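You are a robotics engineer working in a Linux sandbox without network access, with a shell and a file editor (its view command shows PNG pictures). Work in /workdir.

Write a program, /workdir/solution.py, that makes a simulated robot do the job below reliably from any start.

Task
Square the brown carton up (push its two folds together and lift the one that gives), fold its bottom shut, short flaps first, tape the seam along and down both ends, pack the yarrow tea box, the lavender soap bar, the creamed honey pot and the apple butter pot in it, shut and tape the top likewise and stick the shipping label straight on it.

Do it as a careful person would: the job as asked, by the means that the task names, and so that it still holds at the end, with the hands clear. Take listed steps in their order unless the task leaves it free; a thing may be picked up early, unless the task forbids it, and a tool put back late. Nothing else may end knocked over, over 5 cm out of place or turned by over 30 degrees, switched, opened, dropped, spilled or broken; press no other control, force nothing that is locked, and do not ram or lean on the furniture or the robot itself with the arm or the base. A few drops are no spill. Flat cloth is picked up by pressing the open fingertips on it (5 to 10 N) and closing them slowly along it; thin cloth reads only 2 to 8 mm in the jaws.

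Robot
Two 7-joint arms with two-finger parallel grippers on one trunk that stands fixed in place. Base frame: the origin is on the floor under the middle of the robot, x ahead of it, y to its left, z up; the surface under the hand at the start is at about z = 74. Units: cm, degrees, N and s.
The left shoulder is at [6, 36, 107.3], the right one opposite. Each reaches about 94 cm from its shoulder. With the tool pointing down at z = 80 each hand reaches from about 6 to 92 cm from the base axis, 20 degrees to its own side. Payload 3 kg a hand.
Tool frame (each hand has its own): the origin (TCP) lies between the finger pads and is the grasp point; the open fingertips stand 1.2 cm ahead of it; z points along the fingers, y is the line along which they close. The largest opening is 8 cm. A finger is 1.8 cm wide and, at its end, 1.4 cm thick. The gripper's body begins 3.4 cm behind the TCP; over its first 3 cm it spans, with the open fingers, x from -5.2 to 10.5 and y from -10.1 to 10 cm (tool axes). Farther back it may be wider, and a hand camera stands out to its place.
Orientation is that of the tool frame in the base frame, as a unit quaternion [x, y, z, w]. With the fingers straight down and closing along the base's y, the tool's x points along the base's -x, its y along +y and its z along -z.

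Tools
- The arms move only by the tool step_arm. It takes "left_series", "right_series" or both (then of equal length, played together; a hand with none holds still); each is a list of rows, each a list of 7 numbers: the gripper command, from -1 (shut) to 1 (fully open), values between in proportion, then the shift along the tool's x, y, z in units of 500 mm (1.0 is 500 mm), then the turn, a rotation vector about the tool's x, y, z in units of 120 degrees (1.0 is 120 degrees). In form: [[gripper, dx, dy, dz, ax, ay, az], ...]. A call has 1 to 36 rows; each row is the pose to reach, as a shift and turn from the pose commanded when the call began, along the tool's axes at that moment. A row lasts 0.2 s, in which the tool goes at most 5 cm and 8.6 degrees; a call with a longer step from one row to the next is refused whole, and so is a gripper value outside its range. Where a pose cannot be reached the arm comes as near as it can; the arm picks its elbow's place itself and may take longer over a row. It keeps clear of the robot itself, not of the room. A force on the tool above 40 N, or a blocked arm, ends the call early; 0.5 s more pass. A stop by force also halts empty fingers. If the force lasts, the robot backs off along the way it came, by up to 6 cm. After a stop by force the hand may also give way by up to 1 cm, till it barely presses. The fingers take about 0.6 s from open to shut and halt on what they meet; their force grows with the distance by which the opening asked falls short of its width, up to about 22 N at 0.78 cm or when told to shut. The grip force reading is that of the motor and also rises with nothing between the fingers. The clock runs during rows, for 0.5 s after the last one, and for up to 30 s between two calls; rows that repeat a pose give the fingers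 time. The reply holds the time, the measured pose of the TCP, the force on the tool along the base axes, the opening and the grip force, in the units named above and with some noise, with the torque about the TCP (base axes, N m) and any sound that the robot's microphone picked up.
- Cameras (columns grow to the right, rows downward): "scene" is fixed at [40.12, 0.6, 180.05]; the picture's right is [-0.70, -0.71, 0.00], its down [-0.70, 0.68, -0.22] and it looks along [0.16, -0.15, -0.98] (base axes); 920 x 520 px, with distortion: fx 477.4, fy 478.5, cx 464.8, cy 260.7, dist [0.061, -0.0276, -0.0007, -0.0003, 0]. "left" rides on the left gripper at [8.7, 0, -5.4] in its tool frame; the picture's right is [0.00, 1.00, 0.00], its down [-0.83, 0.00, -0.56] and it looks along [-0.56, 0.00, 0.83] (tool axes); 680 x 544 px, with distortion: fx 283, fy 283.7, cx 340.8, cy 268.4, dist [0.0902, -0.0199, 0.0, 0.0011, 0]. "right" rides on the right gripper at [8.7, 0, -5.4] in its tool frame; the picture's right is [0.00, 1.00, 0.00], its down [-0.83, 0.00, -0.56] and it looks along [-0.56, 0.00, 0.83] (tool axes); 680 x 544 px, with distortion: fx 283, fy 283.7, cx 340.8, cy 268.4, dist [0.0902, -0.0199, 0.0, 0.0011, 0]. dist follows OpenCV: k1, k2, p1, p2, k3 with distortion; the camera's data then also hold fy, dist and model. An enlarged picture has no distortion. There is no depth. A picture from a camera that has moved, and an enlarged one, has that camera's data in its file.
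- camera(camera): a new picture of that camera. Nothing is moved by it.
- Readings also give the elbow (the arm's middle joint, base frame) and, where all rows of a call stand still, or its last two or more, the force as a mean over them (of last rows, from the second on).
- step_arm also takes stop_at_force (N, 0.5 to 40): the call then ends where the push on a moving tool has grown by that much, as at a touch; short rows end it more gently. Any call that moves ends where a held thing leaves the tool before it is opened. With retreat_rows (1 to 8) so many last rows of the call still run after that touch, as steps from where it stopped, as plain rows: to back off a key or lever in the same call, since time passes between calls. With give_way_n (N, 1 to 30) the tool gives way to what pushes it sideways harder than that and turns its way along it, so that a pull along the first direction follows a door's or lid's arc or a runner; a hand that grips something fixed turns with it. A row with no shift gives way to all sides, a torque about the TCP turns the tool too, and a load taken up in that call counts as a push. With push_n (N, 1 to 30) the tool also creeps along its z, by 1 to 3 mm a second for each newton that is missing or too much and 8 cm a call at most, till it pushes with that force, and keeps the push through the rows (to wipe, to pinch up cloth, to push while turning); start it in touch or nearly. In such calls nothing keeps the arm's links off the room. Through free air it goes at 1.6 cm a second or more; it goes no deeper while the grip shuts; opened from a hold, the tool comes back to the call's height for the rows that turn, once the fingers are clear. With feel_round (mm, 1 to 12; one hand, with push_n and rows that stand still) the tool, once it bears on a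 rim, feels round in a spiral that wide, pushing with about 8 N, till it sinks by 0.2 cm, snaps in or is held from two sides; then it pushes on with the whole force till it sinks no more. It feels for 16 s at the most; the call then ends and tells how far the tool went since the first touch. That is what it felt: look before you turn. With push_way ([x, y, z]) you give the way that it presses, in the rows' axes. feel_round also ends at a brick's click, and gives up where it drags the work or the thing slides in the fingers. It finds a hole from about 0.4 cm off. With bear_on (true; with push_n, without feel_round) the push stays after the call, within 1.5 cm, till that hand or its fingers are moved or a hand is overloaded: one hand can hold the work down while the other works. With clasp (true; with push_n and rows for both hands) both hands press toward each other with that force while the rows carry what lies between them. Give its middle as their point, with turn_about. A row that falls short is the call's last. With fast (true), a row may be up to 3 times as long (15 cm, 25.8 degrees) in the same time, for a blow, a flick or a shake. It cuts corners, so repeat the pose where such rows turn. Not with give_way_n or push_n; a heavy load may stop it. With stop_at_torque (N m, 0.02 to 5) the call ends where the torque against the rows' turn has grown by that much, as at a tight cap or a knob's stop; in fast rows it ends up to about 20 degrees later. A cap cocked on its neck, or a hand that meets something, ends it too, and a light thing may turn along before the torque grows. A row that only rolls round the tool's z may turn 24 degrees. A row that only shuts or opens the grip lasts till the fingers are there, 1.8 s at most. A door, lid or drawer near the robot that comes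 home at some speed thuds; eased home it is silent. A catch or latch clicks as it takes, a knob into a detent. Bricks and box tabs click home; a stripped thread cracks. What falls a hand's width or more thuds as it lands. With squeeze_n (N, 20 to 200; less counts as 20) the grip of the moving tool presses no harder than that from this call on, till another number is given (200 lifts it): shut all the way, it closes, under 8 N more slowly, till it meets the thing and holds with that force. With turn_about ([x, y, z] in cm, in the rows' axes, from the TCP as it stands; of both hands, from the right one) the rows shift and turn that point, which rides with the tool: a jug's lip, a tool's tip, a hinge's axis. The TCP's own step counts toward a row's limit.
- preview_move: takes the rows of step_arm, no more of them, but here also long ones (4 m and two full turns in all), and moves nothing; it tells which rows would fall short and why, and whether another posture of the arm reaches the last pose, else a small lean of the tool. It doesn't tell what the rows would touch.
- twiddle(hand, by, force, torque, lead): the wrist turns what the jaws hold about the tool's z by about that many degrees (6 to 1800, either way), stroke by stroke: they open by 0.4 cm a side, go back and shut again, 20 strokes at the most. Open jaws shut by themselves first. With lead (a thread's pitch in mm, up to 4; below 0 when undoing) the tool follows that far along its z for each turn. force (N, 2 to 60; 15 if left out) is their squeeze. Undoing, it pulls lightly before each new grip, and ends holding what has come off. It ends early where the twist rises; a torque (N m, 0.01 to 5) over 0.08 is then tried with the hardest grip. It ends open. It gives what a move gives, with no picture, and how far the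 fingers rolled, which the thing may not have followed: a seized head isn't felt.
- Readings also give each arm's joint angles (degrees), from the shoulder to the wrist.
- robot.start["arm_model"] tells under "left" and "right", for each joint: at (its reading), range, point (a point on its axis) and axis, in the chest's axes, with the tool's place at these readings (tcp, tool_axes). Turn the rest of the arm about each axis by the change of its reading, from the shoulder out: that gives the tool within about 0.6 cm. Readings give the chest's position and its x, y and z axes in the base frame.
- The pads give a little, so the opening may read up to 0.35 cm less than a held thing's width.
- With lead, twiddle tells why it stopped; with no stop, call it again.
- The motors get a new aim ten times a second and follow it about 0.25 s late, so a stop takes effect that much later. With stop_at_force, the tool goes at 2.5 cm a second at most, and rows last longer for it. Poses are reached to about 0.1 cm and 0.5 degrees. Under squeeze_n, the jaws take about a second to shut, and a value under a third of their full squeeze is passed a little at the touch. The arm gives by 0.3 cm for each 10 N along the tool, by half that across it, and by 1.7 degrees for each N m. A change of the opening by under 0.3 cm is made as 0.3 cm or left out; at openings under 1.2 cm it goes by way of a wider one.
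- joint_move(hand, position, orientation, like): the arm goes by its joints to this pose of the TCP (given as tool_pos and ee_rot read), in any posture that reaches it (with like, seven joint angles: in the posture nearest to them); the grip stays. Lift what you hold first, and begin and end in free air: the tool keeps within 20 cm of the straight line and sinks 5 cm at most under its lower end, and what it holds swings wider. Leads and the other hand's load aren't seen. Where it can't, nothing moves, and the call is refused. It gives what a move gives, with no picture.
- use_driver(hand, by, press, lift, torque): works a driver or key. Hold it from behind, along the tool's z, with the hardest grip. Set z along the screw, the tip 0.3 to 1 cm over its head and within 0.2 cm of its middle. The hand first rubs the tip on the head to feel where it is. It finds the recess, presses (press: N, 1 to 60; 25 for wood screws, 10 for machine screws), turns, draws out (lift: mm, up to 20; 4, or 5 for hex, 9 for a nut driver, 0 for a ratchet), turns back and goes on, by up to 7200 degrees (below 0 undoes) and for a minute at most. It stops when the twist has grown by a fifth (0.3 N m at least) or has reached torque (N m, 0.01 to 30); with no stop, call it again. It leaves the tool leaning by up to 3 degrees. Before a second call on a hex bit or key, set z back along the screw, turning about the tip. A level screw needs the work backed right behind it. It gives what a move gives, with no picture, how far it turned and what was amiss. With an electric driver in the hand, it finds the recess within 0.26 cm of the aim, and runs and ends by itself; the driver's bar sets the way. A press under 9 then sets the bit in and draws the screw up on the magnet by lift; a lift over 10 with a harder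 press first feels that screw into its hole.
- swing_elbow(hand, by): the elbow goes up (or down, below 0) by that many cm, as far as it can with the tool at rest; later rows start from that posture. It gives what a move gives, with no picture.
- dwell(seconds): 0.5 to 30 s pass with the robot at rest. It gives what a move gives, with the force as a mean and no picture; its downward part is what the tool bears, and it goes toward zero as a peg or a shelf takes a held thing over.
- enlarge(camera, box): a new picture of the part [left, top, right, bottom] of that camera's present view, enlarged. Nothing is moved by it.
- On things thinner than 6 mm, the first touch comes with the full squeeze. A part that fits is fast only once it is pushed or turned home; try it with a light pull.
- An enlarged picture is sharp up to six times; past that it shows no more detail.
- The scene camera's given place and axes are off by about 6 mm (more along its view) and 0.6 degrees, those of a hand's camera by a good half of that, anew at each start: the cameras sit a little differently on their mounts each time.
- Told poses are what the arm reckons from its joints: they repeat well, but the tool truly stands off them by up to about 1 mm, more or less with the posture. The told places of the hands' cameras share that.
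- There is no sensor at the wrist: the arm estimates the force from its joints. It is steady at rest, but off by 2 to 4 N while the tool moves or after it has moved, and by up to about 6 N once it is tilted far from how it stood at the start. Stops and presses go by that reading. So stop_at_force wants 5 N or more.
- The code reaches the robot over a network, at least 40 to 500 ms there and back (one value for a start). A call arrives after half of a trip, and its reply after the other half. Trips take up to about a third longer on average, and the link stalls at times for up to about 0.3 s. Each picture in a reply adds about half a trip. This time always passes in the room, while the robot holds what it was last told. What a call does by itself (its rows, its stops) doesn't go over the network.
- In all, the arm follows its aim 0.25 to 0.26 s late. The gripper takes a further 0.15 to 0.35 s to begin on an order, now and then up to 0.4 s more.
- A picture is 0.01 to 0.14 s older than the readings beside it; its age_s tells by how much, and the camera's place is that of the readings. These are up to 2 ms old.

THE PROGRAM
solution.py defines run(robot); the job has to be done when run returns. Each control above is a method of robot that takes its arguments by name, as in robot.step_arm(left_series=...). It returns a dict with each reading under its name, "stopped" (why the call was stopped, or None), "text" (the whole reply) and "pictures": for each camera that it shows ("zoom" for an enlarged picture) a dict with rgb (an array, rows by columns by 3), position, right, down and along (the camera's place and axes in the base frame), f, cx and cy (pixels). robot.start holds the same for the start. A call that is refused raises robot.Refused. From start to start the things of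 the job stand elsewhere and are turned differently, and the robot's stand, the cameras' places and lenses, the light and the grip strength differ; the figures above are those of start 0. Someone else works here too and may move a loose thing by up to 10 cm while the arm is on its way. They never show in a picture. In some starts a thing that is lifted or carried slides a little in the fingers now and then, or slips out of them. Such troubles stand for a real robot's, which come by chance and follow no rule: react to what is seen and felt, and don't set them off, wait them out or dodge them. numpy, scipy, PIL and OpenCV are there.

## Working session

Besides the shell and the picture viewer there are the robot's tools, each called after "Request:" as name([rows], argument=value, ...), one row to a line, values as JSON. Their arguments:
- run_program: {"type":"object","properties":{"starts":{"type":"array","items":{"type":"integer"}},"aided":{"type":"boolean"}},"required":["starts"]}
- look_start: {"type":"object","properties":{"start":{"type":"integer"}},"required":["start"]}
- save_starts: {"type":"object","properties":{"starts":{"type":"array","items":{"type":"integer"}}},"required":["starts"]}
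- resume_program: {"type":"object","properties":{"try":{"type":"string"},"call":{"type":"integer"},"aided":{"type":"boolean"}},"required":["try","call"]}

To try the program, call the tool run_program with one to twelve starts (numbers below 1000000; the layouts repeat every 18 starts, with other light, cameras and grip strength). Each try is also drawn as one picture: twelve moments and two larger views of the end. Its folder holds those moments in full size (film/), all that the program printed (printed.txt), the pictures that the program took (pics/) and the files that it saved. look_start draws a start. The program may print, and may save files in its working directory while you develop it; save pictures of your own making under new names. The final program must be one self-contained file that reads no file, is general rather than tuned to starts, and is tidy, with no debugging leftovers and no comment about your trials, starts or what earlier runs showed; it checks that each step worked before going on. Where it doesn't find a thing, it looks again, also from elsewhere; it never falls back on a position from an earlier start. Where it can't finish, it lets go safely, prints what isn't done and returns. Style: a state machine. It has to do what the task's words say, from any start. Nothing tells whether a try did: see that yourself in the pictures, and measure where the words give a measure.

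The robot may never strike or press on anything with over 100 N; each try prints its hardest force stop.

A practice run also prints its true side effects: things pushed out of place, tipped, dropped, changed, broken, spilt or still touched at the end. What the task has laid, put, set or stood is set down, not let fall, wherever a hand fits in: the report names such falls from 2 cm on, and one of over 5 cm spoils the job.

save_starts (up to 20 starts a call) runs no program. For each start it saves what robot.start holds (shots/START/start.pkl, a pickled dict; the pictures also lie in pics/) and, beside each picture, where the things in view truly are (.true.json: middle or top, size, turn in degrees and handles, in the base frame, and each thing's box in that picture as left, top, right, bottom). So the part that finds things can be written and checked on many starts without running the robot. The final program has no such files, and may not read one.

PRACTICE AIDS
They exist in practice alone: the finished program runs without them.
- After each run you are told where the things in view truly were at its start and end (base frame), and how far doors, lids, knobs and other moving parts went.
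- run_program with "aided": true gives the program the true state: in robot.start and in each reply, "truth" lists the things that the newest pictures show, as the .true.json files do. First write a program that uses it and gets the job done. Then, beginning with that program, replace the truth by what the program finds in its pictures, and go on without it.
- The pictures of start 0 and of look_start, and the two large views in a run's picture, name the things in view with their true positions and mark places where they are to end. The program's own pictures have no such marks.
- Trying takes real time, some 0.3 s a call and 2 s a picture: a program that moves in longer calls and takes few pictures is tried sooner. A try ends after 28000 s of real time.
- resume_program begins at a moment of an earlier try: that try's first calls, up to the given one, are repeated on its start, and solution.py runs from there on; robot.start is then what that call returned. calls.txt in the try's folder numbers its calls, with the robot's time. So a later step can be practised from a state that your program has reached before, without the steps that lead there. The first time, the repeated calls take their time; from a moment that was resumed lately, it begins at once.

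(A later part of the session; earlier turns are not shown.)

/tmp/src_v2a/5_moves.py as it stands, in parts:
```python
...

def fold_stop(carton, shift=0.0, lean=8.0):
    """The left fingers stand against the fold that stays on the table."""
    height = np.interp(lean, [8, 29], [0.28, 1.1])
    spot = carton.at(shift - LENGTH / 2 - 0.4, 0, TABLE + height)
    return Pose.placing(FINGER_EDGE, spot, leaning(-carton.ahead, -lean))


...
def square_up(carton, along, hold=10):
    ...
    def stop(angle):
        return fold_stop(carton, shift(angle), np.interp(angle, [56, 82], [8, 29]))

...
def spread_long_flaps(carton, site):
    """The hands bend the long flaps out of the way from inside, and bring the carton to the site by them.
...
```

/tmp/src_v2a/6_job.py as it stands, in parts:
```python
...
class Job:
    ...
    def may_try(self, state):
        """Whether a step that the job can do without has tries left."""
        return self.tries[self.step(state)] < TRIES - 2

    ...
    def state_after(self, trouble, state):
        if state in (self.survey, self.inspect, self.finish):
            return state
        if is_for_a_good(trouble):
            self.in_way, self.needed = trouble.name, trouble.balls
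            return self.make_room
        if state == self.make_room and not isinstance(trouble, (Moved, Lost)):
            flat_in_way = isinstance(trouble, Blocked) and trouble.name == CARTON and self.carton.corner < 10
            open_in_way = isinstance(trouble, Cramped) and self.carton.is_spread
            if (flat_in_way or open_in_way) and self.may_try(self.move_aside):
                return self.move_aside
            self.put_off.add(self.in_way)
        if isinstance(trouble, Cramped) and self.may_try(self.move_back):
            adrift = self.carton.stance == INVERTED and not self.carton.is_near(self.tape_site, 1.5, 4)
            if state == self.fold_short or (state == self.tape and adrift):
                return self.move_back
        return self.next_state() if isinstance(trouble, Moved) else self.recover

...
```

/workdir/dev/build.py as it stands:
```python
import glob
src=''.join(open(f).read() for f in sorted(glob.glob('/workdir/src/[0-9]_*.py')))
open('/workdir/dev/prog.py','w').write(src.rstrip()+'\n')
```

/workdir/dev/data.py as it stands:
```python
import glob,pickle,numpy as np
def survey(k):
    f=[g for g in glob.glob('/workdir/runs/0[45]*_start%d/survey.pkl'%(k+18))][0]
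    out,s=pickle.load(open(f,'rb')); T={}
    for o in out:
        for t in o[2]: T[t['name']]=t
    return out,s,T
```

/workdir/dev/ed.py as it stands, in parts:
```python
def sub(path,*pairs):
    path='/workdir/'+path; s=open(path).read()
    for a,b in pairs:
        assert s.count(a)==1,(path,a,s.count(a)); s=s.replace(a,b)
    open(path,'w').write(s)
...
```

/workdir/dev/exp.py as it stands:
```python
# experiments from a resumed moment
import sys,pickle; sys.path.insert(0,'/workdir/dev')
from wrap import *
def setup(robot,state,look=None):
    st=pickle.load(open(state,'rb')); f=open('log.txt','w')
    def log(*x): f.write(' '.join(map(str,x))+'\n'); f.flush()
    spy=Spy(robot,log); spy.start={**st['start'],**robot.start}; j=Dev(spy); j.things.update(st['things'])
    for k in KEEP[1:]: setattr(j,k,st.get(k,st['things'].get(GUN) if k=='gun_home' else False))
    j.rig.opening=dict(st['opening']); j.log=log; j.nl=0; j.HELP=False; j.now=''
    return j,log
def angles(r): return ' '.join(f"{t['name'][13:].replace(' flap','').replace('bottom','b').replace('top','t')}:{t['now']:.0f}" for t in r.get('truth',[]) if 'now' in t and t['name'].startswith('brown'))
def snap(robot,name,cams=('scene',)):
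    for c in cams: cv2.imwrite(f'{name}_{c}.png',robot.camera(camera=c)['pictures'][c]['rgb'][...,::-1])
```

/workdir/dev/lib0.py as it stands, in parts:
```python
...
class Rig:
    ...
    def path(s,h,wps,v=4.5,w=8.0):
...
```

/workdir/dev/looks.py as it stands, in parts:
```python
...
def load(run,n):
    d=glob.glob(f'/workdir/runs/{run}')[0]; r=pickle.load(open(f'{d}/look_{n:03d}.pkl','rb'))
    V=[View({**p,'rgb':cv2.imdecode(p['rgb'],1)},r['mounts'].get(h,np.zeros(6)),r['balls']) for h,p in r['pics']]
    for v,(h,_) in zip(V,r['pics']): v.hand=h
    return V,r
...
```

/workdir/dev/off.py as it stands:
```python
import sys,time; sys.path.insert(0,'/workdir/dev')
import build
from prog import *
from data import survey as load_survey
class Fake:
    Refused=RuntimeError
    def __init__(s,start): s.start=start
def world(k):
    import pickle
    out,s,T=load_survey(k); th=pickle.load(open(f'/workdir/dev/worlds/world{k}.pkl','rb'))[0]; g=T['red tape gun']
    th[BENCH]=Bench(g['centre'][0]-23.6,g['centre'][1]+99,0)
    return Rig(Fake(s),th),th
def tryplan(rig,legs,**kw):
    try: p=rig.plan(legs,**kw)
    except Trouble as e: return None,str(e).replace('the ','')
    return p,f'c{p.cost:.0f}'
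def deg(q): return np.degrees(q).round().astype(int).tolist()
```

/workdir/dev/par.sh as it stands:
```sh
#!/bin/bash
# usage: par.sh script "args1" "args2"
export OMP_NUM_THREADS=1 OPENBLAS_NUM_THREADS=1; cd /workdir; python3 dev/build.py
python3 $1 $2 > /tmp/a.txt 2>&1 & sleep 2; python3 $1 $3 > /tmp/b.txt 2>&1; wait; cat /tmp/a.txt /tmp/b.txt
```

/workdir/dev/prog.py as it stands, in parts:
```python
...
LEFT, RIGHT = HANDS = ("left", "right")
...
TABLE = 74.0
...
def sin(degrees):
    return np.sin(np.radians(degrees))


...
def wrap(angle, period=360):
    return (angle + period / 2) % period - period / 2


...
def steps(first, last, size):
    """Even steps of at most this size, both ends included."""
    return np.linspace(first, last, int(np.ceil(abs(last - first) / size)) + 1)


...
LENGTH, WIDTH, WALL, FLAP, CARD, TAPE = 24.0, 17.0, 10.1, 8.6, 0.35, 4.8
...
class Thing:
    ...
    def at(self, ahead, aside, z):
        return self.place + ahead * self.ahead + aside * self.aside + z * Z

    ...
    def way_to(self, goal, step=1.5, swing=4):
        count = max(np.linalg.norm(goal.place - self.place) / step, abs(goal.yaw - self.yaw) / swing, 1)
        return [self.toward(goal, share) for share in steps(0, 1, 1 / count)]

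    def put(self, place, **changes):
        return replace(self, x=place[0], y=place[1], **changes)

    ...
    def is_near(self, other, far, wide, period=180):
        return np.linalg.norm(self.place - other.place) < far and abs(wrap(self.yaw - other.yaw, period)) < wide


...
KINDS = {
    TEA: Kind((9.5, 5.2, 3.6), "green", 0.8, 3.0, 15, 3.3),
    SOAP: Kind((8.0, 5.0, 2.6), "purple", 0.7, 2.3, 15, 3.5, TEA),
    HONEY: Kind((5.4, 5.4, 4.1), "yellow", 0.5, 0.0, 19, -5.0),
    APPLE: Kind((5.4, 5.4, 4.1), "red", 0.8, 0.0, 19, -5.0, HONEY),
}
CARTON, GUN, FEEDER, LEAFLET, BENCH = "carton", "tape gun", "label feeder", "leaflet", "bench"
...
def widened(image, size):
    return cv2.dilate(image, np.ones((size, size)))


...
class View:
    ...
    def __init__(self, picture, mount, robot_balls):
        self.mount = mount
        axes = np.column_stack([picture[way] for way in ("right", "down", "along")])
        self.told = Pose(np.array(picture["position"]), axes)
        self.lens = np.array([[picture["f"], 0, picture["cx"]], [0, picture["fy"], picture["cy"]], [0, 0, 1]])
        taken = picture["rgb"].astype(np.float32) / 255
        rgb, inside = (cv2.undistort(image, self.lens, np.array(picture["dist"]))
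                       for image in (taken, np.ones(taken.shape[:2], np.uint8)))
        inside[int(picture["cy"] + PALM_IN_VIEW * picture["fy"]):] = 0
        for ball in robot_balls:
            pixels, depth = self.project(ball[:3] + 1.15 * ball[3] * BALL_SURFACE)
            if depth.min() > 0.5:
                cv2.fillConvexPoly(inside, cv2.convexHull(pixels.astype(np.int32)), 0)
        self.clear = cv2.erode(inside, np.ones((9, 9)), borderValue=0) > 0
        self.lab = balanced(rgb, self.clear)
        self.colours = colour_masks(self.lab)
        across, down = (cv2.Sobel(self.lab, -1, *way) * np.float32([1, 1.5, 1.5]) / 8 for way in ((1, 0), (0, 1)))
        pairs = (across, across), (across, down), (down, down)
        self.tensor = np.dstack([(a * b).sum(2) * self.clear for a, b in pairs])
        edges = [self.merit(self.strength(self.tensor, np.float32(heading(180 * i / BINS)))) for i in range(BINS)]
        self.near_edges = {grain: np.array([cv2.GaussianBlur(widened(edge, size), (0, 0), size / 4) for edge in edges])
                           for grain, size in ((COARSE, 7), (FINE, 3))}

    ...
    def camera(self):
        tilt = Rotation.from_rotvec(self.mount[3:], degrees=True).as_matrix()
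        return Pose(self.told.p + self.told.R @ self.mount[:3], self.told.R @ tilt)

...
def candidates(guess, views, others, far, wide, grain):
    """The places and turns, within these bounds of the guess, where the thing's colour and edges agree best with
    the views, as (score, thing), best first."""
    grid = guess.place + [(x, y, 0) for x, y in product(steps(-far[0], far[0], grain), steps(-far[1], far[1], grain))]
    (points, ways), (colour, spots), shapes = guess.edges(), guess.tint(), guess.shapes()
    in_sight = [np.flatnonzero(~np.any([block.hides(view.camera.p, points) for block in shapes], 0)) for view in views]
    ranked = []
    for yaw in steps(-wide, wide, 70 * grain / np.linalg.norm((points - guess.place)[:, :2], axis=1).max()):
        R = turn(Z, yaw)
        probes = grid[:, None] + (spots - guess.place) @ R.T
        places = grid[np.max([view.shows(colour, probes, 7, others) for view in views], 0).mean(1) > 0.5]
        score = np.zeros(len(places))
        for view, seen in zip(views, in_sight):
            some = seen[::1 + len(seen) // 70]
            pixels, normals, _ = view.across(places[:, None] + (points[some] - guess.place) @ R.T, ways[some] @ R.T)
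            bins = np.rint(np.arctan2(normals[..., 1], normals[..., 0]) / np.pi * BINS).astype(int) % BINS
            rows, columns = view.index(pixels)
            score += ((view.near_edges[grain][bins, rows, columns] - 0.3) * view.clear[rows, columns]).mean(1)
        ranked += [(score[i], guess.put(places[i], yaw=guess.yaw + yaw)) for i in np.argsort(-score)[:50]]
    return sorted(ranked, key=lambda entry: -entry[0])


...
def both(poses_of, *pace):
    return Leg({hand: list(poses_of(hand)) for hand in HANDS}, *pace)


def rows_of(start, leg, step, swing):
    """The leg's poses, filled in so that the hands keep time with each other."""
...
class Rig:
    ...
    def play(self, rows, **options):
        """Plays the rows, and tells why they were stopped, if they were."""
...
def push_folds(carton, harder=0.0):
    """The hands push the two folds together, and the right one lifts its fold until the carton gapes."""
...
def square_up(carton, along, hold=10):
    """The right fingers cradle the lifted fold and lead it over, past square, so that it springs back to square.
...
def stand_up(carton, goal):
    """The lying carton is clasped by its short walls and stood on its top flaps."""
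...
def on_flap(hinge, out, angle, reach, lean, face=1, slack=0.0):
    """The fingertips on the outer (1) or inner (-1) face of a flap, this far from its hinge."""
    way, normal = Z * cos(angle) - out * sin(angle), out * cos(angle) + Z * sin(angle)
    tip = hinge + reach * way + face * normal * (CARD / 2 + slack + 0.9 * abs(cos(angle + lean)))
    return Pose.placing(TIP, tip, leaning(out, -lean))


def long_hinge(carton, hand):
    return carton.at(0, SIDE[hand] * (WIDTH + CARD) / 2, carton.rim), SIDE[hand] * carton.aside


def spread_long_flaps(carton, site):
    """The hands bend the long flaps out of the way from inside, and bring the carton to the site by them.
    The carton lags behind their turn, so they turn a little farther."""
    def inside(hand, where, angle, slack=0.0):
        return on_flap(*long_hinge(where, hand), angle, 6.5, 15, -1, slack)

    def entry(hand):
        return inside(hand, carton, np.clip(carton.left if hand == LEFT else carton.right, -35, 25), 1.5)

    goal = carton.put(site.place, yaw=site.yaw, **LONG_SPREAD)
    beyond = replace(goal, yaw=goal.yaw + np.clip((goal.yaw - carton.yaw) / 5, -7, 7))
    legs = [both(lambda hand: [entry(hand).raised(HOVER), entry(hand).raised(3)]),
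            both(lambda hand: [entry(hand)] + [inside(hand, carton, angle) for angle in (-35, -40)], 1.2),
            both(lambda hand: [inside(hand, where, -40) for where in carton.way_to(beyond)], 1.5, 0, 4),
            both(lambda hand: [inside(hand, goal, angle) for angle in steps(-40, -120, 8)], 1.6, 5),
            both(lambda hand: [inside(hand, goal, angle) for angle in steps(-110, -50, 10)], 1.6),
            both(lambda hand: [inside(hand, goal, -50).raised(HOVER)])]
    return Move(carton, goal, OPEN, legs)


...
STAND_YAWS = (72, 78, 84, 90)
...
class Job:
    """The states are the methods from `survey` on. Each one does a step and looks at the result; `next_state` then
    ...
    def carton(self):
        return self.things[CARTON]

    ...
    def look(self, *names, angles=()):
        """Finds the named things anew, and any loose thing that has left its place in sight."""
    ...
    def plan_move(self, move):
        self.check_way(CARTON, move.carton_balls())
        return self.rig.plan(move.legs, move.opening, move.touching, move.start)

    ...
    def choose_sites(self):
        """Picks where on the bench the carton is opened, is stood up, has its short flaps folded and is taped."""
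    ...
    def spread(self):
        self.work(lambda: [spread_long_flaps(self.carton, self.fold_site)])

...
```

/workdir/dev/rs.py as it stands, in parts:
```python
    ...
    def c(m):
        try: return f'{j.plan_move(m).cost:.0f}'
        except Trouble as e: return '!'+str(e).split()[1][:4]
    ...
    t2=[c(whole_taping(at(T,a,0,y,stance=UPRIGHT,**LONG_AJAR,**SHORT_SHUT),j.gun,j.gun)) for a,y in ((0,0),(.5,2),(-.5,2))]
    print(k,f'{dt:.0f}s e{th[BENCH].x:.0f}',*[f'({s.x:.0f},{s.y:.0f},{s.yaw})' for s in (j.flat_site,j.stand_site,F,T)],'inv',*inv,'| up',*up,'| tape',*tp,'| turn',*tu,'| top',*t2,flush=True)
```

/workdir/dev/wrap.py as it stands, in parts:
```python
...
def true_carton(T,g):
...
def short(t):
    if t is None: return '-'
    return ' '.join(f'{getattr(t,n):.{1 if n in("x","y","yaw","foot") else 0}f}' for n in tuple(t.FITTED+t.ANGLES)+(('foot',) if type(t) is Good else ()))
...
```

```bash
cd /workdir; grep -v '^    #\|plan' runs/076_start1018/log.txt | cut -c1-700
```

```text
  look 1 carton seen 54.2 -9.8 -90.2 14 | true 54.2 -9.7 -90.2 14 | 9s
   alone H0.28 edge [54.29  3.62 74.68] F [-0.2  1.3 -0.5] None
   alone H0.15 edge [54.35  6.51 74.27] F [0.8 1.1 0.7] stopped in row 29 (left hand):
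   alone H0.0 edge [54.31  9.49 74.25] F [1.8 0.4 1.4] stopped in row 20 (left hand):
   alone H-0.15 edge [54.52  9.8  74.27] F [-0.5  0.3  2.2] stopped in row 19 (left hand):
  look 2 carton seen 54.2 -9.8 -90.1 14 | true 54.2 -9.7 -90.2 14 | 9s
   both N36 edge [54.23 -0.48 74.3 ] F [-0.1  2.  -0.9] stopped in row 26 (left hand):
t: 170.8 | left_tool_pos: [54.23, 0.58, 75.36] | left_ee_rot: [0.706, 0.705, -0.051, 0.05] | left_ft_force: [-0.1, 2.0, -0.9] | left_moment: [0.09, -0.07, 0.27] | left_width: 5.97 | left_finger_force: 0.0 | left_joint angles: [11.1, 41.9, 22.2, 116.5, -20.6, 21.2, -43.5] | left_elbow: [31.7, 27.81, 125.71] | right_tool_pos: [54.15, -35.01, 85.98] | right_ee_rot: [0.001, 0.99, 0.144, -0.001] | right_ft_force: [0.7, -2.3, 0.7] | right_moment: [0.04, 0.03, 0.0] | right_width: 6.03 | right_finger_force: 0.3 | right_joint angles: [-1.3, 11.8, -0.1, 139.1, 31.0, 33.5, -27.9] | right_elbow: [20.48, -36.31, 136.59] | left joints allow a turn about the tool's z of: [190.0, -210.0] | right joints allo
   aims [[1.21, 74.28], [0.93, 74.28], [0.38, 74.28], [-0.17, 74.28], [-0.73, 74.28], [-1.28, 74.28], [-1.84, 74.28], [-2.39, 74.28], [-2.94, 74.3], [-3.18, 74.36]]
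    right wall:40 left wall:40 back wall:140 right t:0 right b:0 left t:0 left b:0 back t:0 back b:0
  look 3 carton seen 54.2 -9.5 -90.2 14 | true 54.1 -9.4 -90.1 14 | 10s
  look 4 carton seen 54.2 -9.5 -90.2 14 | true 54.1 -9.4 -90.1 14 | 8s
   both N24 edge [54.2   0.97 74.3 ] F [0.4 1.4 0.6] stopped in row 24 (left hand):
t: 195.0 | left_tool_pos: [54.2, 2.02, 75.37] | left_ee_rot: [0.706, 0.705, -0.047, 0.048] | left_ft_force: [0.4, 1.4, 0.6] | left_moment: [0.03, 0.03, 0.13] | left_width: 6.01 | left_finger_force: 0.0 | left_joint angles: [9.8, 41.0, 22.2, 118.1, -21.3, 20.8, -43.8] | left_elbow: [31.61, 28.39, 126.1] | right_tool_pos: [54.06, -34.78, 84.3] | right_ee_rot: [0.0, 0.99, 0.143, -0.001] | right_ft_force: [0.4, 0.8, 2.0] | right_moment: [-0.18, 0.1, 0.01] | right_width: 6.02 | right_finger_force: 0.4 | right_joint angles: [-1.8, 14.2, 1.0, 138.9, 32.7, 31.3, -29.5] | right_elbow: [21.79, -36.29, 135.9] | left joints allow a turn about the tool's z of: [190.0, -220.0] | right joints allow a turn 
   aims [[1.51, 74.28], [1.23, 74.28], [0.68, 74.28], [0.12, 74.28], [-0.44, 74.28], [-1.0, 74.28], [-1.55, 74.28], [-2.11, 74.28], [-2.67, 74.31], [-2.89, 74.37]]
    right wall:32 left wall:32 back wall:148 right b:0 right t:0 left t:0 left b:0 back b:0 back t:0
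  look 5 carton seen 54.2 -9.2 -90.3 14 | true 54.2 -9.2 -90.1 15 | 10s
  look 6 carton seen 54.3 -9.2 -90.2 14 | true 54.2 -9.2 -90.1 15 | 11s
   both N27 edge [54.32 -1.29 74.27] F [-1.3  3.1 -0.3] None
   aims [[1.79, 74.28], [1.52, 74.28], [0.96, 74.28], [0.4, 74.28], [-0.16, 74.28], [-0.72, 74.28], [-1.28, 74.28], [-1.84, 74.28], [-2.4, 74.31], [-2.61, 74.37]]
    right wall:50 left wall:50 back wall:130 right t:0 right b:0 left t:0 left b:0 back t:0 back b:0
  look 7 carton seen 54.2 -9.0 -90.2 15 | true 54.2 -8.9 -90.0 15 | 9s
```

```bash
cd /workdir/dev; python3 - <<'EOF'
from ed import *
sub('src/5_moves.py',
('''def fold_stop(carton, shift=0.0, lean=8.0):
    """The left fingers stand against the fold that stays on the table."""
    height = np.interp(lean, [8, 29], [0.28, 1.1])
    spot = carton.at(shift - LENGTH / 2 - 0.4, 0, TABLE + height)
''','''def fold_stop(carton, shift=0.0, lean=0.0):
    """The left fingers stand against the fold that stays on the table, just clear of the table."""
    spot = carton.at(shift - LENGTH / 2 - 0.4, 0, TABLE + 0.4 + 1.6 * sin(lean))
'''),
("np.interp(angle, [56, 82], [8, 29])","np.interp(angle, [47, 82], [0, 29])"))
EOF
cd /workdir; python3 dev/build.py
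cat > solution.py <<'EOF'
import sys; sys.path.insert(0,'/workdir/dev')
from exp import *
def run(robot):
    j,log=setup(robot,'/workdir/runs/073_start1013/state_55.pkl'); rig=j.rig; rig.opening={h:8. for h in HANDS}
    j.look(CARTON); m=spread_long_flaps(j.carton,j.fold_site); rows={h:[] for h in HANDS}; a=dict(rig.aim); ends=[]
    for leg in m.legs[:4]:
        r=rows_of(a,leg,leg.step,leg.swing); a={h:r[h][-1] for h in HANDS}
        for h in HANDS: rows[h]+=r[h]
        ends.append(len(rows[LEFT]))
    log(ends); cuts=[0,ends[1],ends[2],ends[2]+3,ends[2]+6,ends[3]]
    for a,b in zip(cuts,cuts[1:]):
        rig.play({h:rows[h][a:b] for h in HANDS})
        r=robot.camera(camera='scene'); T={t['name']:t for t in r['truth']}; cv2.imwrite(f's{b}.png',r['pictures']['scene']['rgb'][...,::-1])
        log('  rows',b,short(true_carton(T,j.carton)),angles(r))
EOF
```

```text
(no output)
```

Request:
resume_program(try="073_start1013", call=60, aided=true)

```text
start 1013: the program ran to its end; ended at 191 s after 12 calls; force stops 0; side effects: order carton back bottom is still touched; order carton front bottom is still touched; picture: runs/077_start1013/film.png
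truly, at the start (base frame, cm): brown carton middle [71.5, -13.3, 74.2], turned -92.0 degrees; yarrow tea box middle [65.4, 6.7, 75.8], turned -138.0 degrees; brown carton inside top [67.0, -13.1, 82.8], turned -92.0 degrees; lavender soap bar middle [77.8, 8.4, 75.3], turned 158.0 degrees; creamed honey pot middle [59.5, 16.3, 76.0], turned 4.0 degrees; apple butter pot middle [67.4, 19.2, 76.0], turned -19.0 degrees; shipping label middle [89.0, 8.6, 81.5], turned -98.0 degrees; brown carton back bottom flap middle [61.4, -29.9, 75.2], turned to 0.0 degrees (shut 90.0, open 0.0); brown carton right bottom flap middle [61.7, -33.4, 74.5], turned to -0.0 degrees (shut 90.0, open 0.0); brown carton front bottom flap middle [62.1, -12.9, 74.2], turned to 0.0 degrees (shut 90.0, open 0.0); brown carton left bottom flap middle [62.7, -9.4, 74.9], turned to 0.0 degrees (shut 90.0, open 0.0); brown carton back wall middle [70.8, -30.3, 75.2], turned to 178.0 degrees (shut 90.0, open 0.0); brown carton left wall middle [71.6, -9.8, 74.9], turned to 2.0 degrees (shut 90.0, open 0.0); brown carton back top flap middle [80.2, -30.7, 75.2], turned to 0.0 degrees (shut 90.0, open 0.0)
truly, at the end (base frame, cm): brown carton middle [54.3, -6.0, 87.6], turned -120.0 degrees; yarrow tea box middle [57.0, 28.3, 75.8], turned -138.0 degrees; brown carton inside top [61.8, -10.4, 92.1], turned -120.0 degrees; lavender soap bar middle [77.8, 8.4, 75.3], turned 158.0 degrees; creamed honey pot middle [59.5, 16.3, 76.0], turned 4.0 degrees; apple butter pot middle [67.4, 19.2, 76.0], turned -19.0 degrees; shipping label middle [89.0, 8.6, 81.5], turned -98.0 degrees; brown carton back bottom flap middle [72.7, -16.2, 90.5], turned to -120.7 degrees (shut 90.0, open 0.0); brown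 carton front bottom flap middle [50.9, -4.1, 90.8], turned to -115.8 degrees (shut 90.0, open 0.0); brown carton back wall middle [69.5, -14.3, 87.6], turned to 88.3 degrees (shut 90.0, open 0.0); brown carton back top flap middle [69.5, -14.3, 78.3], turned to 0.9 degrees (shut 90.0, open 0.0); brown carton front top flap middle [54.3, -6.0, 78.3], turned to 0.3 degrees (shut 90.0, open 0.0); brown carton left wall middle [68.0, 0.4, 87.6], turned to 91.7 degrees (shut 90.0, open 0.0); brown carton left bottom flap middle [68.0, 0.4, 96.6], turned to -0.0 degrees (shut 90.0, open 0.0); brown carton right wall middle [55.8, -20.7, 87.6], turned to 91.7 degrees (shut 90.0, open 0.0); brown carton right bottom flap middle [55.8, -20.7, 96.6], turned to -0.0 degrees (shut 90.0, open 0.0)
truly, parts that move: brown carton back bottom flap turns from 90 (shut) to 0 (open) degrees: 0 at the start, -120.7 to 0 on the way, -120.7 at the end; brown carton right bottom flap turns from 90 (shut) to 0 (open) degrees: -0 at the start, -0 to -0 on the way, -0 at the end; brown carton front bottom flap turns from 90 (shut) to 0 (open) degrees: 0 at the start, -115.8 to 0.1 on the way, -115.8 at the end; brown carton left bottom flap turns from 90 (shut) to 0 (open) degrees: 0 at the start, 0 to 0 on the way, -0 at the end; brown carton back wall turns from 90 (shut) to 0 (open) degrees: 178 at the start, 45 to 178 on the way, 88.3 at the end; brown carton left wall turns from 90 (shut) to 0 (open) degrees: 2 at the start, 2 to 135 on the way, 91.7 at the end; brown carton back top flap turns from 90 (shut) to 0 (open) degrees: 0 at the start, -0.5 to 1.6 on the way, 0.9 at the end; brown carton left top flap turns from 90 (shut) to 0 (open) degrees: 0 at the start, 0 to 0 on the way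, -0 at the end
```

```bash
cd /workdir; cut -c1-200 runs/077_start1013/log.txt; for r in runs/0[4-7]*/log.txt; do awk -v r=$r '/^spread call/{s=1;n=0;next} /^[a-z_]+ call/{s=0} s&&/look .* carton/{n++; if(n==2) print r, $0}' $r; done | sed 's/runs.//; s/.log.txt *look [0-9]* carton seen//; s/| true.*//' | awk '{print $1,$2,$3,$4,$6,$8}' | tr '\n' ';'
```

```text
  look 1 carton seen 61.9 -9.0 72.2 89 -2 0 1 -0 | true 61.9 -8.9 72.3 90 0 -0 0 -0 | 7s
[4, 13, 18, 29]
    #3 t185 step_arm l13r13 lF[5, -2, 4] w8.00 rF[-3, 1, 6] w8.00  
  rows 13 62.0 -8.9 72.3 89 -38 -0 -39 -0 back b:-38 front b:-39 back wall:90 right b:-0 left b:-0 right wall:90 left wall:90 back t:1 front t:1
    #4 t186 step_arm l5r5 lF[3, -2, 5] w8.00 rF[0, 3, 5] w8.00  
  rows 18 61.7 -10.0 58.2 93 -36 -0 -42 -0 back b:-36 front b:-42 back wall:87 left b:-0 right b:-0 left wall:93 right wall:93 back t:0 front t:2
    #5 t188 step_arm l3r3 lF[1, -3, 5] w8.00 rF[-2, 2, 8] w8.00  
  rows 21 62.0 -10.2 59.7 92 -50 -0 -58 -0 back b:-50 front b:-58 back wall:88 left b:-0 right b:-0 left wall:92 back t:2 front t:-0 right wall:92
    #6 t189 step_arm l3r3 lF[3, -3, 5] w8.00 rF[0, 0, 6] w8.00  
  rows 24 61.8 -10.1 59.7 92 -78 -0 -80 -0 back b:-78 front b:-80 back wall:88 left b:-0 back t:1 front t:1 right b:-0 left wall:92 right wall:92
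    #7 t191 step_arm l5r5 lF[-1, -1, 6] w8.00 rF[3, 0, 9] w8.00  
  rows 29 61.9 -10.2 60.0 91 -121 -0 -116 -0 back b:-121 front b:-116 back wall:88 back t:1 front t:0 left wall:92 left b:-0 right wall:92 right b:-0
052_start0 53.1 -28.9 69.1 -72 -71;052_start0 52.7 -28.9 51.1 -72 -71;055_start47 53.7 -20.9 69.3 -72 -72;055_start49 57.0 -21.2 68.5 -72 -68;055_start49 57.9 -18.3 59.2 -68 -69;055_start55 56.7 -20.8 61.9 -67 -70;055_start55 56.8 -21.0 50.7 -71 -70;055_start61 54.0 -21.1 61.3 -70 -69;064_start74 56.8 -21.0 61.1 -69 -67;064_start74 56.7 -20.9 50.8 -72 -70;064_start74 56.7 -21.0 51.0 -72 -74;064_start74 56.7 -21.0 51.3 -72 -74;064_start74 56.7 -21.0 51.4 -72 -73;064_start76 53.0 -17.0 61.2 -71 -69;064_start76 52.8 -16.8 59.6 -69 -70;064_start77 61.9 -18.0 61.3 -70 -68;064_start77 61.6 -17.0 50.7 -70 -72;064_start77 61.7 -17.0 51.0 -72 -74;064_start77 61.7 -17.0 51.4 -73 -76;064_start77 61.7 -17.1 51.8 -73 -76;064_start78 58.9 -16.9 68.8 -71 -70;064_start78 58.9 -16.9 68.3 -73 -72;064_start78 58.9 -16.9 67.7 -73 -73;064_start78 59.9 -16.8 51.0 -75 -69;064_start78 59.8 -16.7 51.8 -75 -71;064_start78 59.8 -16.6 52.4 -76 -71;064_start81 53.5 -21.0 68.8 -71 -71;064_start81 53.5 -21.0 68.2 -72 -72;064_start81 53.5 -20.9 67.7 -73 -71;064_start84 52.6 -20.9 68.5 -70 -71;064_start84 52.7 -20.9 67.9 -72 -72;064_start84 53.7 -20.9 50.8 -72 -69;064_start84 53.6 -20.8 51.7 -73 -69;064_start84 53.4 -20.7 52.0 -73 -71;064_start84 53.3 -20.7 52.3 -73 -71;064_start86 54.0 -21.3 61.3 -68 -68;064_start86 55.0 -20.9 50.7 -74 -69;064_start86 54.9 -20.7 51.5 -74 -70;064_start86 54.8 -20.6 52.4 -74 -71;064_start86 54.8 -20.6 52.6 -74 -70;065_start73 56.8 -21.1 60.3 -69 -68;065_start73 57.6 -21.2 52.0 -73 -69;065_start74 57.1 -21.1 59.9 -70 -67;065_start74 56.4 -21.0 50.8 -70 -71;065_start77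 61.8 -18.2 60.5 -70 -67;065_start77 61.7 -17.0 51.3 -69 -72;065_start82 56.5 -21.0 67.6 -71 -72;065_start82 55.5 -20.6 60.7 -66 -72;065_start83 53.9 -21.1 67.9 -71 -72;065_start83 54.9 -21.0 52.0 -74 -69;065_start84 52.6 -20.8 67.4 -70 -70;065_start84 53.4 -21.0 51.7 -73 -67;065_start85 57.1 -20.9 67.8 -71 -70;065_start85 56.8 -20.9 51.4 -70 -71;065_start87 62.0 -14.1 59.7 -70 -67;065_start87 61.9 -13.0 52.2 -70 -71;073_start1013 69.4 -13.7 57.3 -17 -24;073_start1015 54.0 -21.1 68.2 -71 -71;073_start1015 54.8 -21.0 52.1 -73 -68;073_start1016 48.8 -24.7 67.8 -70 -71;073_start1016 49.7 -24.9 51.5 -75 -69;073_start1017 53.7 -20.7 67.7 -70 -70;073_start1017 54.7 -21.0 51.7 -74 -70;073_start1023 62.2 -13.0 65.3 -70 -69;073_start1023 61.9 -13.0 51.4 -69 -72;073_start1026 52.8 -20.9 66.1 -71 -69;073_start1026 53.5 -21.1 53.2 -74 -69;
```

```bash
cd /workdir; sed -n 1,10p src/3_vision.py; grep -n "near_edges" src/*.py; cd dev; python3 - <<'EOF'
from ed import *
sub('src/5_moves.py',
('''def spread_long_flaps(carton, site):
    """The hands bend the long flaps out of the way from inside, and bring the carton to the site by them.
    The carton lags behind their turn, so they turn a little farther."""
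    def inside(hand, where, angle, slack=0.0):
        return on_flap(*long_hinge(where, hand), angle, 6.5, 15, -1, slack)

    def entry(hand):
        return inside(hand, carton, np.clip(carton.left if hand == LEFT else carton.right, -35, 25), 1.5)
''','''def spread_long_flaps(carton, site, first_lean=15):
    """The hands bring the carton to the site by its long flaps, and bend these out of the way from inside.
    The carton lags behind their turn, so they turn a little farther. With less lean they reach a farther carton."""
    def inside(hand, where, angle, lean=15, slack=0.0):
        return on_flap(*long_hinge(where, hand), angle, 6.0, lean, -1, slack)

    def entry(hand):
        return inside(hand, carton, np.clip(carton.left if hand == LEFT else carton.right, -35, 25), first_lean, 1.5)
'''),
('''[inside(hand, carton, angle) for angle in (-35, -40)], 1.2),
            both(lambda hand: [inside(hand, where, -40) for where in carton.way_to(beyond)], 1.5, 0, 4),
            both(lambda hand: [inside(hand, goal, angle) for angle in steps(-40, -120, 8)], 1.6, 5),
''','''[inside(hand, carton, angle, first_lean) for angle in (-35, -40)], 1.2),
            both(lambda hand: [inside(hand, where, -40, first_lean) for where in carton.way_to(beyond)], 1.5, 0.5, 4),
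            both(lambda hand: [inside(hand, goal, angle) for angle in steps(-40, -120, 6)], 1.6, 5, 4),
'''))
sub('src/6_job.py',("[spread_long_flaps(self.carton, self.fold_site)])","[spread_long_flaps(self.carton, self.fold_site, lean) for lean in (15, 0, -15)])"))
sub('src/3_vision.py',
('''        self.near_edges = {grain: np.array([cv2.GaussianBlur(widened(edge, size), (0, 0), size / 4) for edge in edges])
''','''        edges = [np.uint8(255 * edge) for edge in edges]
        self.near_edges = {grain: np.array([cv2.GaussianBlur(widened(edge, size), (0, 0), size / 4) for edge in edges])
'''),
("((view.near_edges[grain][bins, rows, columns] - 0.3) * view.clear[rows, columns]).mean(1)","((view.near_edges[grain][bins, rows, columns] / 255 - 0.3) * view.clear[rows, columns]).mean(1)"))
EOF
cd /workdir; python3 dev/build.py; awk 'length>120' dev/prog.py; cat dev/relook.py | head -40
```

```text
# -------------------------------------------------------------------------------------------- vision

BALL_SURFACE = unit(np.array([point for point in product((-1, 0, 1), repeat=3) if any(point)], float))
BINS = 8
COARSE, FINE = 1.1, 0.3
LENGTHS = ("x", "y", "foot")
PALM_IN_VIEW = 0.77  # the tangent of the angle under the camera's axis from which its own gripper fills the picture


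def balanced(rgb, clear):
src/3_vision.py:59:        self.near_edges = {grain: np.array([cv2.GaussianBlur(widened(edge, size), (0, 0), size / 4) for edge in edges])
src/3_vision.py:181:            score += ((view.near_edges[grain][bins, rows, columns] - 0.3) * view.clear[rows, columns]).mean(1)
# replays the logged looks of goods with the present code
import sys; sys.path.insert(0,'/workdir/dev')
from looks import *
import re as regex
n=bad=0
for d in sys.argv[1:]:
    for l in open(f'runs/{d}/log.txt'):
        m=regex.match(r'  look (\d+) (yarrow|lavend|creame|apple |tape g|label )',l)
        if not m: continue
        V,r=load(d,int(m[1])); name=[k for k in r['things'] if k.startswith(m[2])][0]; g=r['things'][name]; tr=true_thing(name,r['T'],g)
        f=locate(g,V,shapes_of(r['things'],[name])); n+=1
        if tr and (not f or not f.is_near(tr,.7,3 if 'yaw' in g.FITTED else 999)): bad+=1; print(d,m[1],name,short(f),'|',short(tr),'| was',l.strip()[-60:])
print(n,bad)
```

```bash
cd /workdir; cat > dev/rs2.py <<'EOF'
import sys; sys.path.insert(0,'/workdir/dev')
from off import *
for k in map(int,sys.argv[1:]):
    rig,th=world(k); j=Job(rig.robot); j.things.update(th); j.gun_home=j.gun; t0=time.time()
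    try: j.choose_sites()
    except Trouble as e: print(k,e); continue
    S,F=j.flat_site,j.fold_site; stay=th[CARTON].is_near(S,2.5,5)
    for n in KINDS: j.things.pop(n)
    def c(*ms):
        for m in ms:
            try: return f'{j.plan_move(m).cost:.0f}',m
            except Trouble as e: w='!'+str(e).split()[1][:4]
        return w,None
    out=[]
    for dx,dy in ((0,0),(0,1.5),(0,-1.5),(1.5,0),(-1.5,0)):
        s=S.put(S.place+[dx,dy,0]); a,m=c(push_folds(s)); b,m=c(*[square_up(replace(s,corner=14),al) for al in (6,3,9)])
        d=c(*[stand_up(m.goal,replace(F,yaw=y)) for y in STAND_YAWS])[0] if m else '-'
        out.append(f'{a},{b},{d}')
    sp=[c(*[spread_long_flaps(F.put(F.at(0,a,0),left=-20,right=-20),F,l) for l in (15,0,-15)])[0] for a in (-9,9)]
    print(k,*[f'({s.x:.0f},{s.y:.0f},{s.yaw})' for s in (S,j.stand_site)],'stay' if stay else '',*out,'| spread',*sp,flush=True)
EOF
timeout 570 dev/par.sh dev/rs2.py "3 0 1 2 4 5 6 7 8" "9 10 11 12 13 14 15 16 17"
```

```text
3 (58,-19,-90) (49,-25,84)  2,2,5 2,2,5 2,2,5 2,2,5 2,2,5 | spread 3 4
0 (54,-22,-90) (53,-21,90)  2,2,5 2,2,5 2,2,5 2,2,5 2,2,5 | spread 3 4
1 (54,-16,-90) (53,-21,72)  2,2,5 2,2,5 2,2,5 2,2,5 2,2,5 | spread 3 4
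2 (54,-19,-90) (53,-21,84) stay 2,2,5 2,2,5 2,2,5 2,2,5 2,2,5 | spread 3 4
4 (54,-10,-90) (53,-9,72) stay 2,2,5 2,2,5 2,2,5 !leaf,2,5 2,2,5 | spread 3 4
5 (71,-13,-90) (62,-9,72) stay 2,2,5 2,2,5 2,2,5 2,3,5 2,2,5 | spread !left 7
6 (60,-19,-90) (59,-17,84) stay 2,2,5 2,2,5 2,2,5 2,2,5 2,2,5 | spread 7 4
7 (63,-13,-90) (54,-21,72)  2,2,5 2,2,5 2,2,5 2,2,5 2,2,5 | spread 3 4
8 (58,-25,-90) (49,-25,72) stay 2,2,5 2,2,5 2,2,5 2,2,5 2,2,5 | spread 3 3
9 (63,-22,-90) (54,-21,78)  2,3,5 2,2,5 2,3,5 2,3,5 2,2,5 | spread 3 4
10 (54,-10,-90) (53,-21,72)  2,2,5 2,2,5 2,2,5 2,2,5 2,2,5 | spread 3 4
11 (59,-10,-90) (54,-13,72) stay 2,2,5 2,2,5 2,2,5 2,2,5 2,2,5 | spread 3 4
12 (58,-22,-90) (53,-21,84) stay 2,2,5 2,2,5 2,2,5 2,2,5 2,2,5 | spread 3 4
13 (58,-16,-90) (53,-21,72)  2,2,5 2,2,5 2,2,5 2,2,5 2,2,5 | spread 3 4
14 (59,-25,-90) (54,-21,84)  2,2,5 2,2,5 2,3,6 2,2,5 2,2,5 | spread 3 4
15 (63,-19,-90) (62,-13,84) stay 2,2,7 2,2,5 2,2,13 2,2,7 2,2,7 | spread !left 4
16 (55,-16,-90) (54,-13,72)  2,2,5 2,2,5 2,2,8 2,2,5 2,2,5 | spread 3 4
17 (49,-22,-90) (52,-21,72)  2,2,5 2,2,5 2,2,5 2,2,5 2,2,5 | spread 3 4
```

```bash
cd /workdir/dev; python3 - <<'EOF'
from ed import *
sub('src/5_moves.py',
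("def spread_long_flaps(carton, site, first_lean=15):","def spread_long_flaps(carton, site, right_lean=15):"),
("The carton lags behind their turn, so they turn a little farther. With less lean they reach a farther carton.","The carton lags behind their turn, so they turn a little farther. With less lean the right hand reaches farther."),
('''    def inside(hand, where, angle, lean=15, slack=0.0):
        return on_flap(*long_hinge(where, hand), angle, 6.0, lean, -1, slack)
''','''    def inside(hand, where, angle, slack=0.0):
        lean = right_lean if hand == RIGHT and angle >= -40 else 15
        return on_flap(*long_hinge(where, hand), angle, 6.0, lean, -1, slack)
'''),
("-35, 25), first_lean, 1.5)","-35, 25), 1.5)"),
("[inside(hand, carton, angle, first_lean) for","[inside(hand, carton, angle) for"),
("[inside(hand, where, -40, first_lean) for","[inside(hand, where, -40) for"))
EOF
cd /workdir; python3 dev/build.py; awk 'length>120' dev/prog.py; cat > /tmp/t.py <<'EOF'
import sys,glob,pickle; sys.path.insert(0,'/workdir/dev')
from off import *
def job(path):
    st=pickle.load(open(path,'rb')); j=Job(Fake({**st['start'],**st['reading']})); j.things.update(st['things'])
    for k in ('flat_site','stand_site','fold_site','tape_site'): setattr(j,k,st[k])
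    return j
def c(j,m):
    try: return f'{j.plan_move(m).cost:.0f}'
    except Trouble as e: return str(e)
last=lambda d:max(glob.glob(f'runs/{d}/state_*.pkl'),key=lambda p:int(p.split('_')[-1][:-4]))
j=job(last('073_start1011')); print(j.carton,j.things[FEEDER],j.flat_site); print([c(j,square_up(j.carton,a)) for a in (9,6,3)])
j=job(last('073_start1013')); print(j.carton); print([c(j,spread_long_flaps(j.carton,j.fold_site,a)) for a in (15,0,-15)])
EOF
OMP_NUM_THREADS=1 python3 /tmp/t.py & OMP_NUM_THREADS=1 timeout 400 python3 dev/relook.py 073_start1023 073_start1026; wait; grep -v '^    #\|  plan' runs/073_start1011/log.txt | sed -n '/^square/,$p' | cut -c1-150 | head -14
```

```text
Carton(x=np.float64(58.06910750804406), y=np.float64(-18.16171253296367), yaw=np.float64(-90.22888273168135), stance='lying', corner=np.float64(14.138240913017802), right=0.0, far=0.0, left=0.0, near=0.0, sealed=False) Feeder(x=np.float64(70.00471252121577), y=np.float64(4.979148049124181), yaw=np.float64(26.047712223256283), z=81.5) Carton(x=np.float64(57.930543715302385), y=-19, yaw=-90, stance='lying', corner=2.0, right=0.0, far=0.0, left=0.0, near=0.0, sealed=False)
['2', '2', 'the label feeder is in the way']
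Carton(x=np.float64(69.4157832584626), y=np.float64(-13.87108900540081), yaw=np.float64(57.40892689720781), stance='bottom up', corner=np.float64(89.41249419337797), right=np.float64(-16.530365858113644), far=np.float64(-0.49680778675292736), left=np.float64(-24.98201428260031), near=np.float64(0.8918538433751307), sealed=False)
['the right arm does not reach', '12', '24']
44 0
square call 41 t103 real 462
  look 10 carton seen 58.1 -18.5 -90.1 14 | true 58.0 -18.4 -90.1 14 | 5s
  !! Trouble: the arm stopped: stopped in row 26 (left hand): the force on the tool passed its limit at 40 N (the readings are from after the stop); t
recover call 46 t120 real 495
  find 12 carton lying sealed False seen 58.1 -18.1 -90.2 14 | true 58.0 -18.1 -90.2 14
  gun 14 seen 60.6 -64.5 10.3 roll 0 | true [60.4, -64.6, 76.9] 10.0 tilt 0 | 45s
square call 63 t156 real 607
  !! Blocked: the label feeder is in the way
recover call 63 t156 real 608
  find 17 carton lying sealed False seen 58.1 -18.2 -90.2 14 | true 58.0 -18.1 -90.2 15
  gun 19 seen 60.6 -64.5 10.3 roll 0 | true [60.4, -64.6, 76.9] 10.0 tilt 0 | 39s
square call 83 t197 real 694
  !! Blocked: the label feeder is in the way
recover call 83 t197 real 695
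```

```bash
cd /workdir/dev; python3 - <<'EOF'
from ed import *
sub('src/6_job.py',
('''        if isinstance(trouble, Cramped) and self.may_try(self.move_back):
''','''        if isinstance(trouble, Cramped) and state in (self.open_up, self.square) and self.carton.corner < 45:
            return self.lay_out if self.may_try(self.lay_out) else self.recover
        if isinstance(trouble, Cramped) and self.may_try(self.move_back):
'''))
EOF
cd /workdir; python3 dev/build.py; cat > solution.py <<'EOF'
import sys; sys.path.insert(0,'/workdir/dev')
import wrap
def run(robot): wrap.run(robot,HELP=False,stop_at=lambda n,j:n=='fold_short')
EOF
```

```text
(no output)
```

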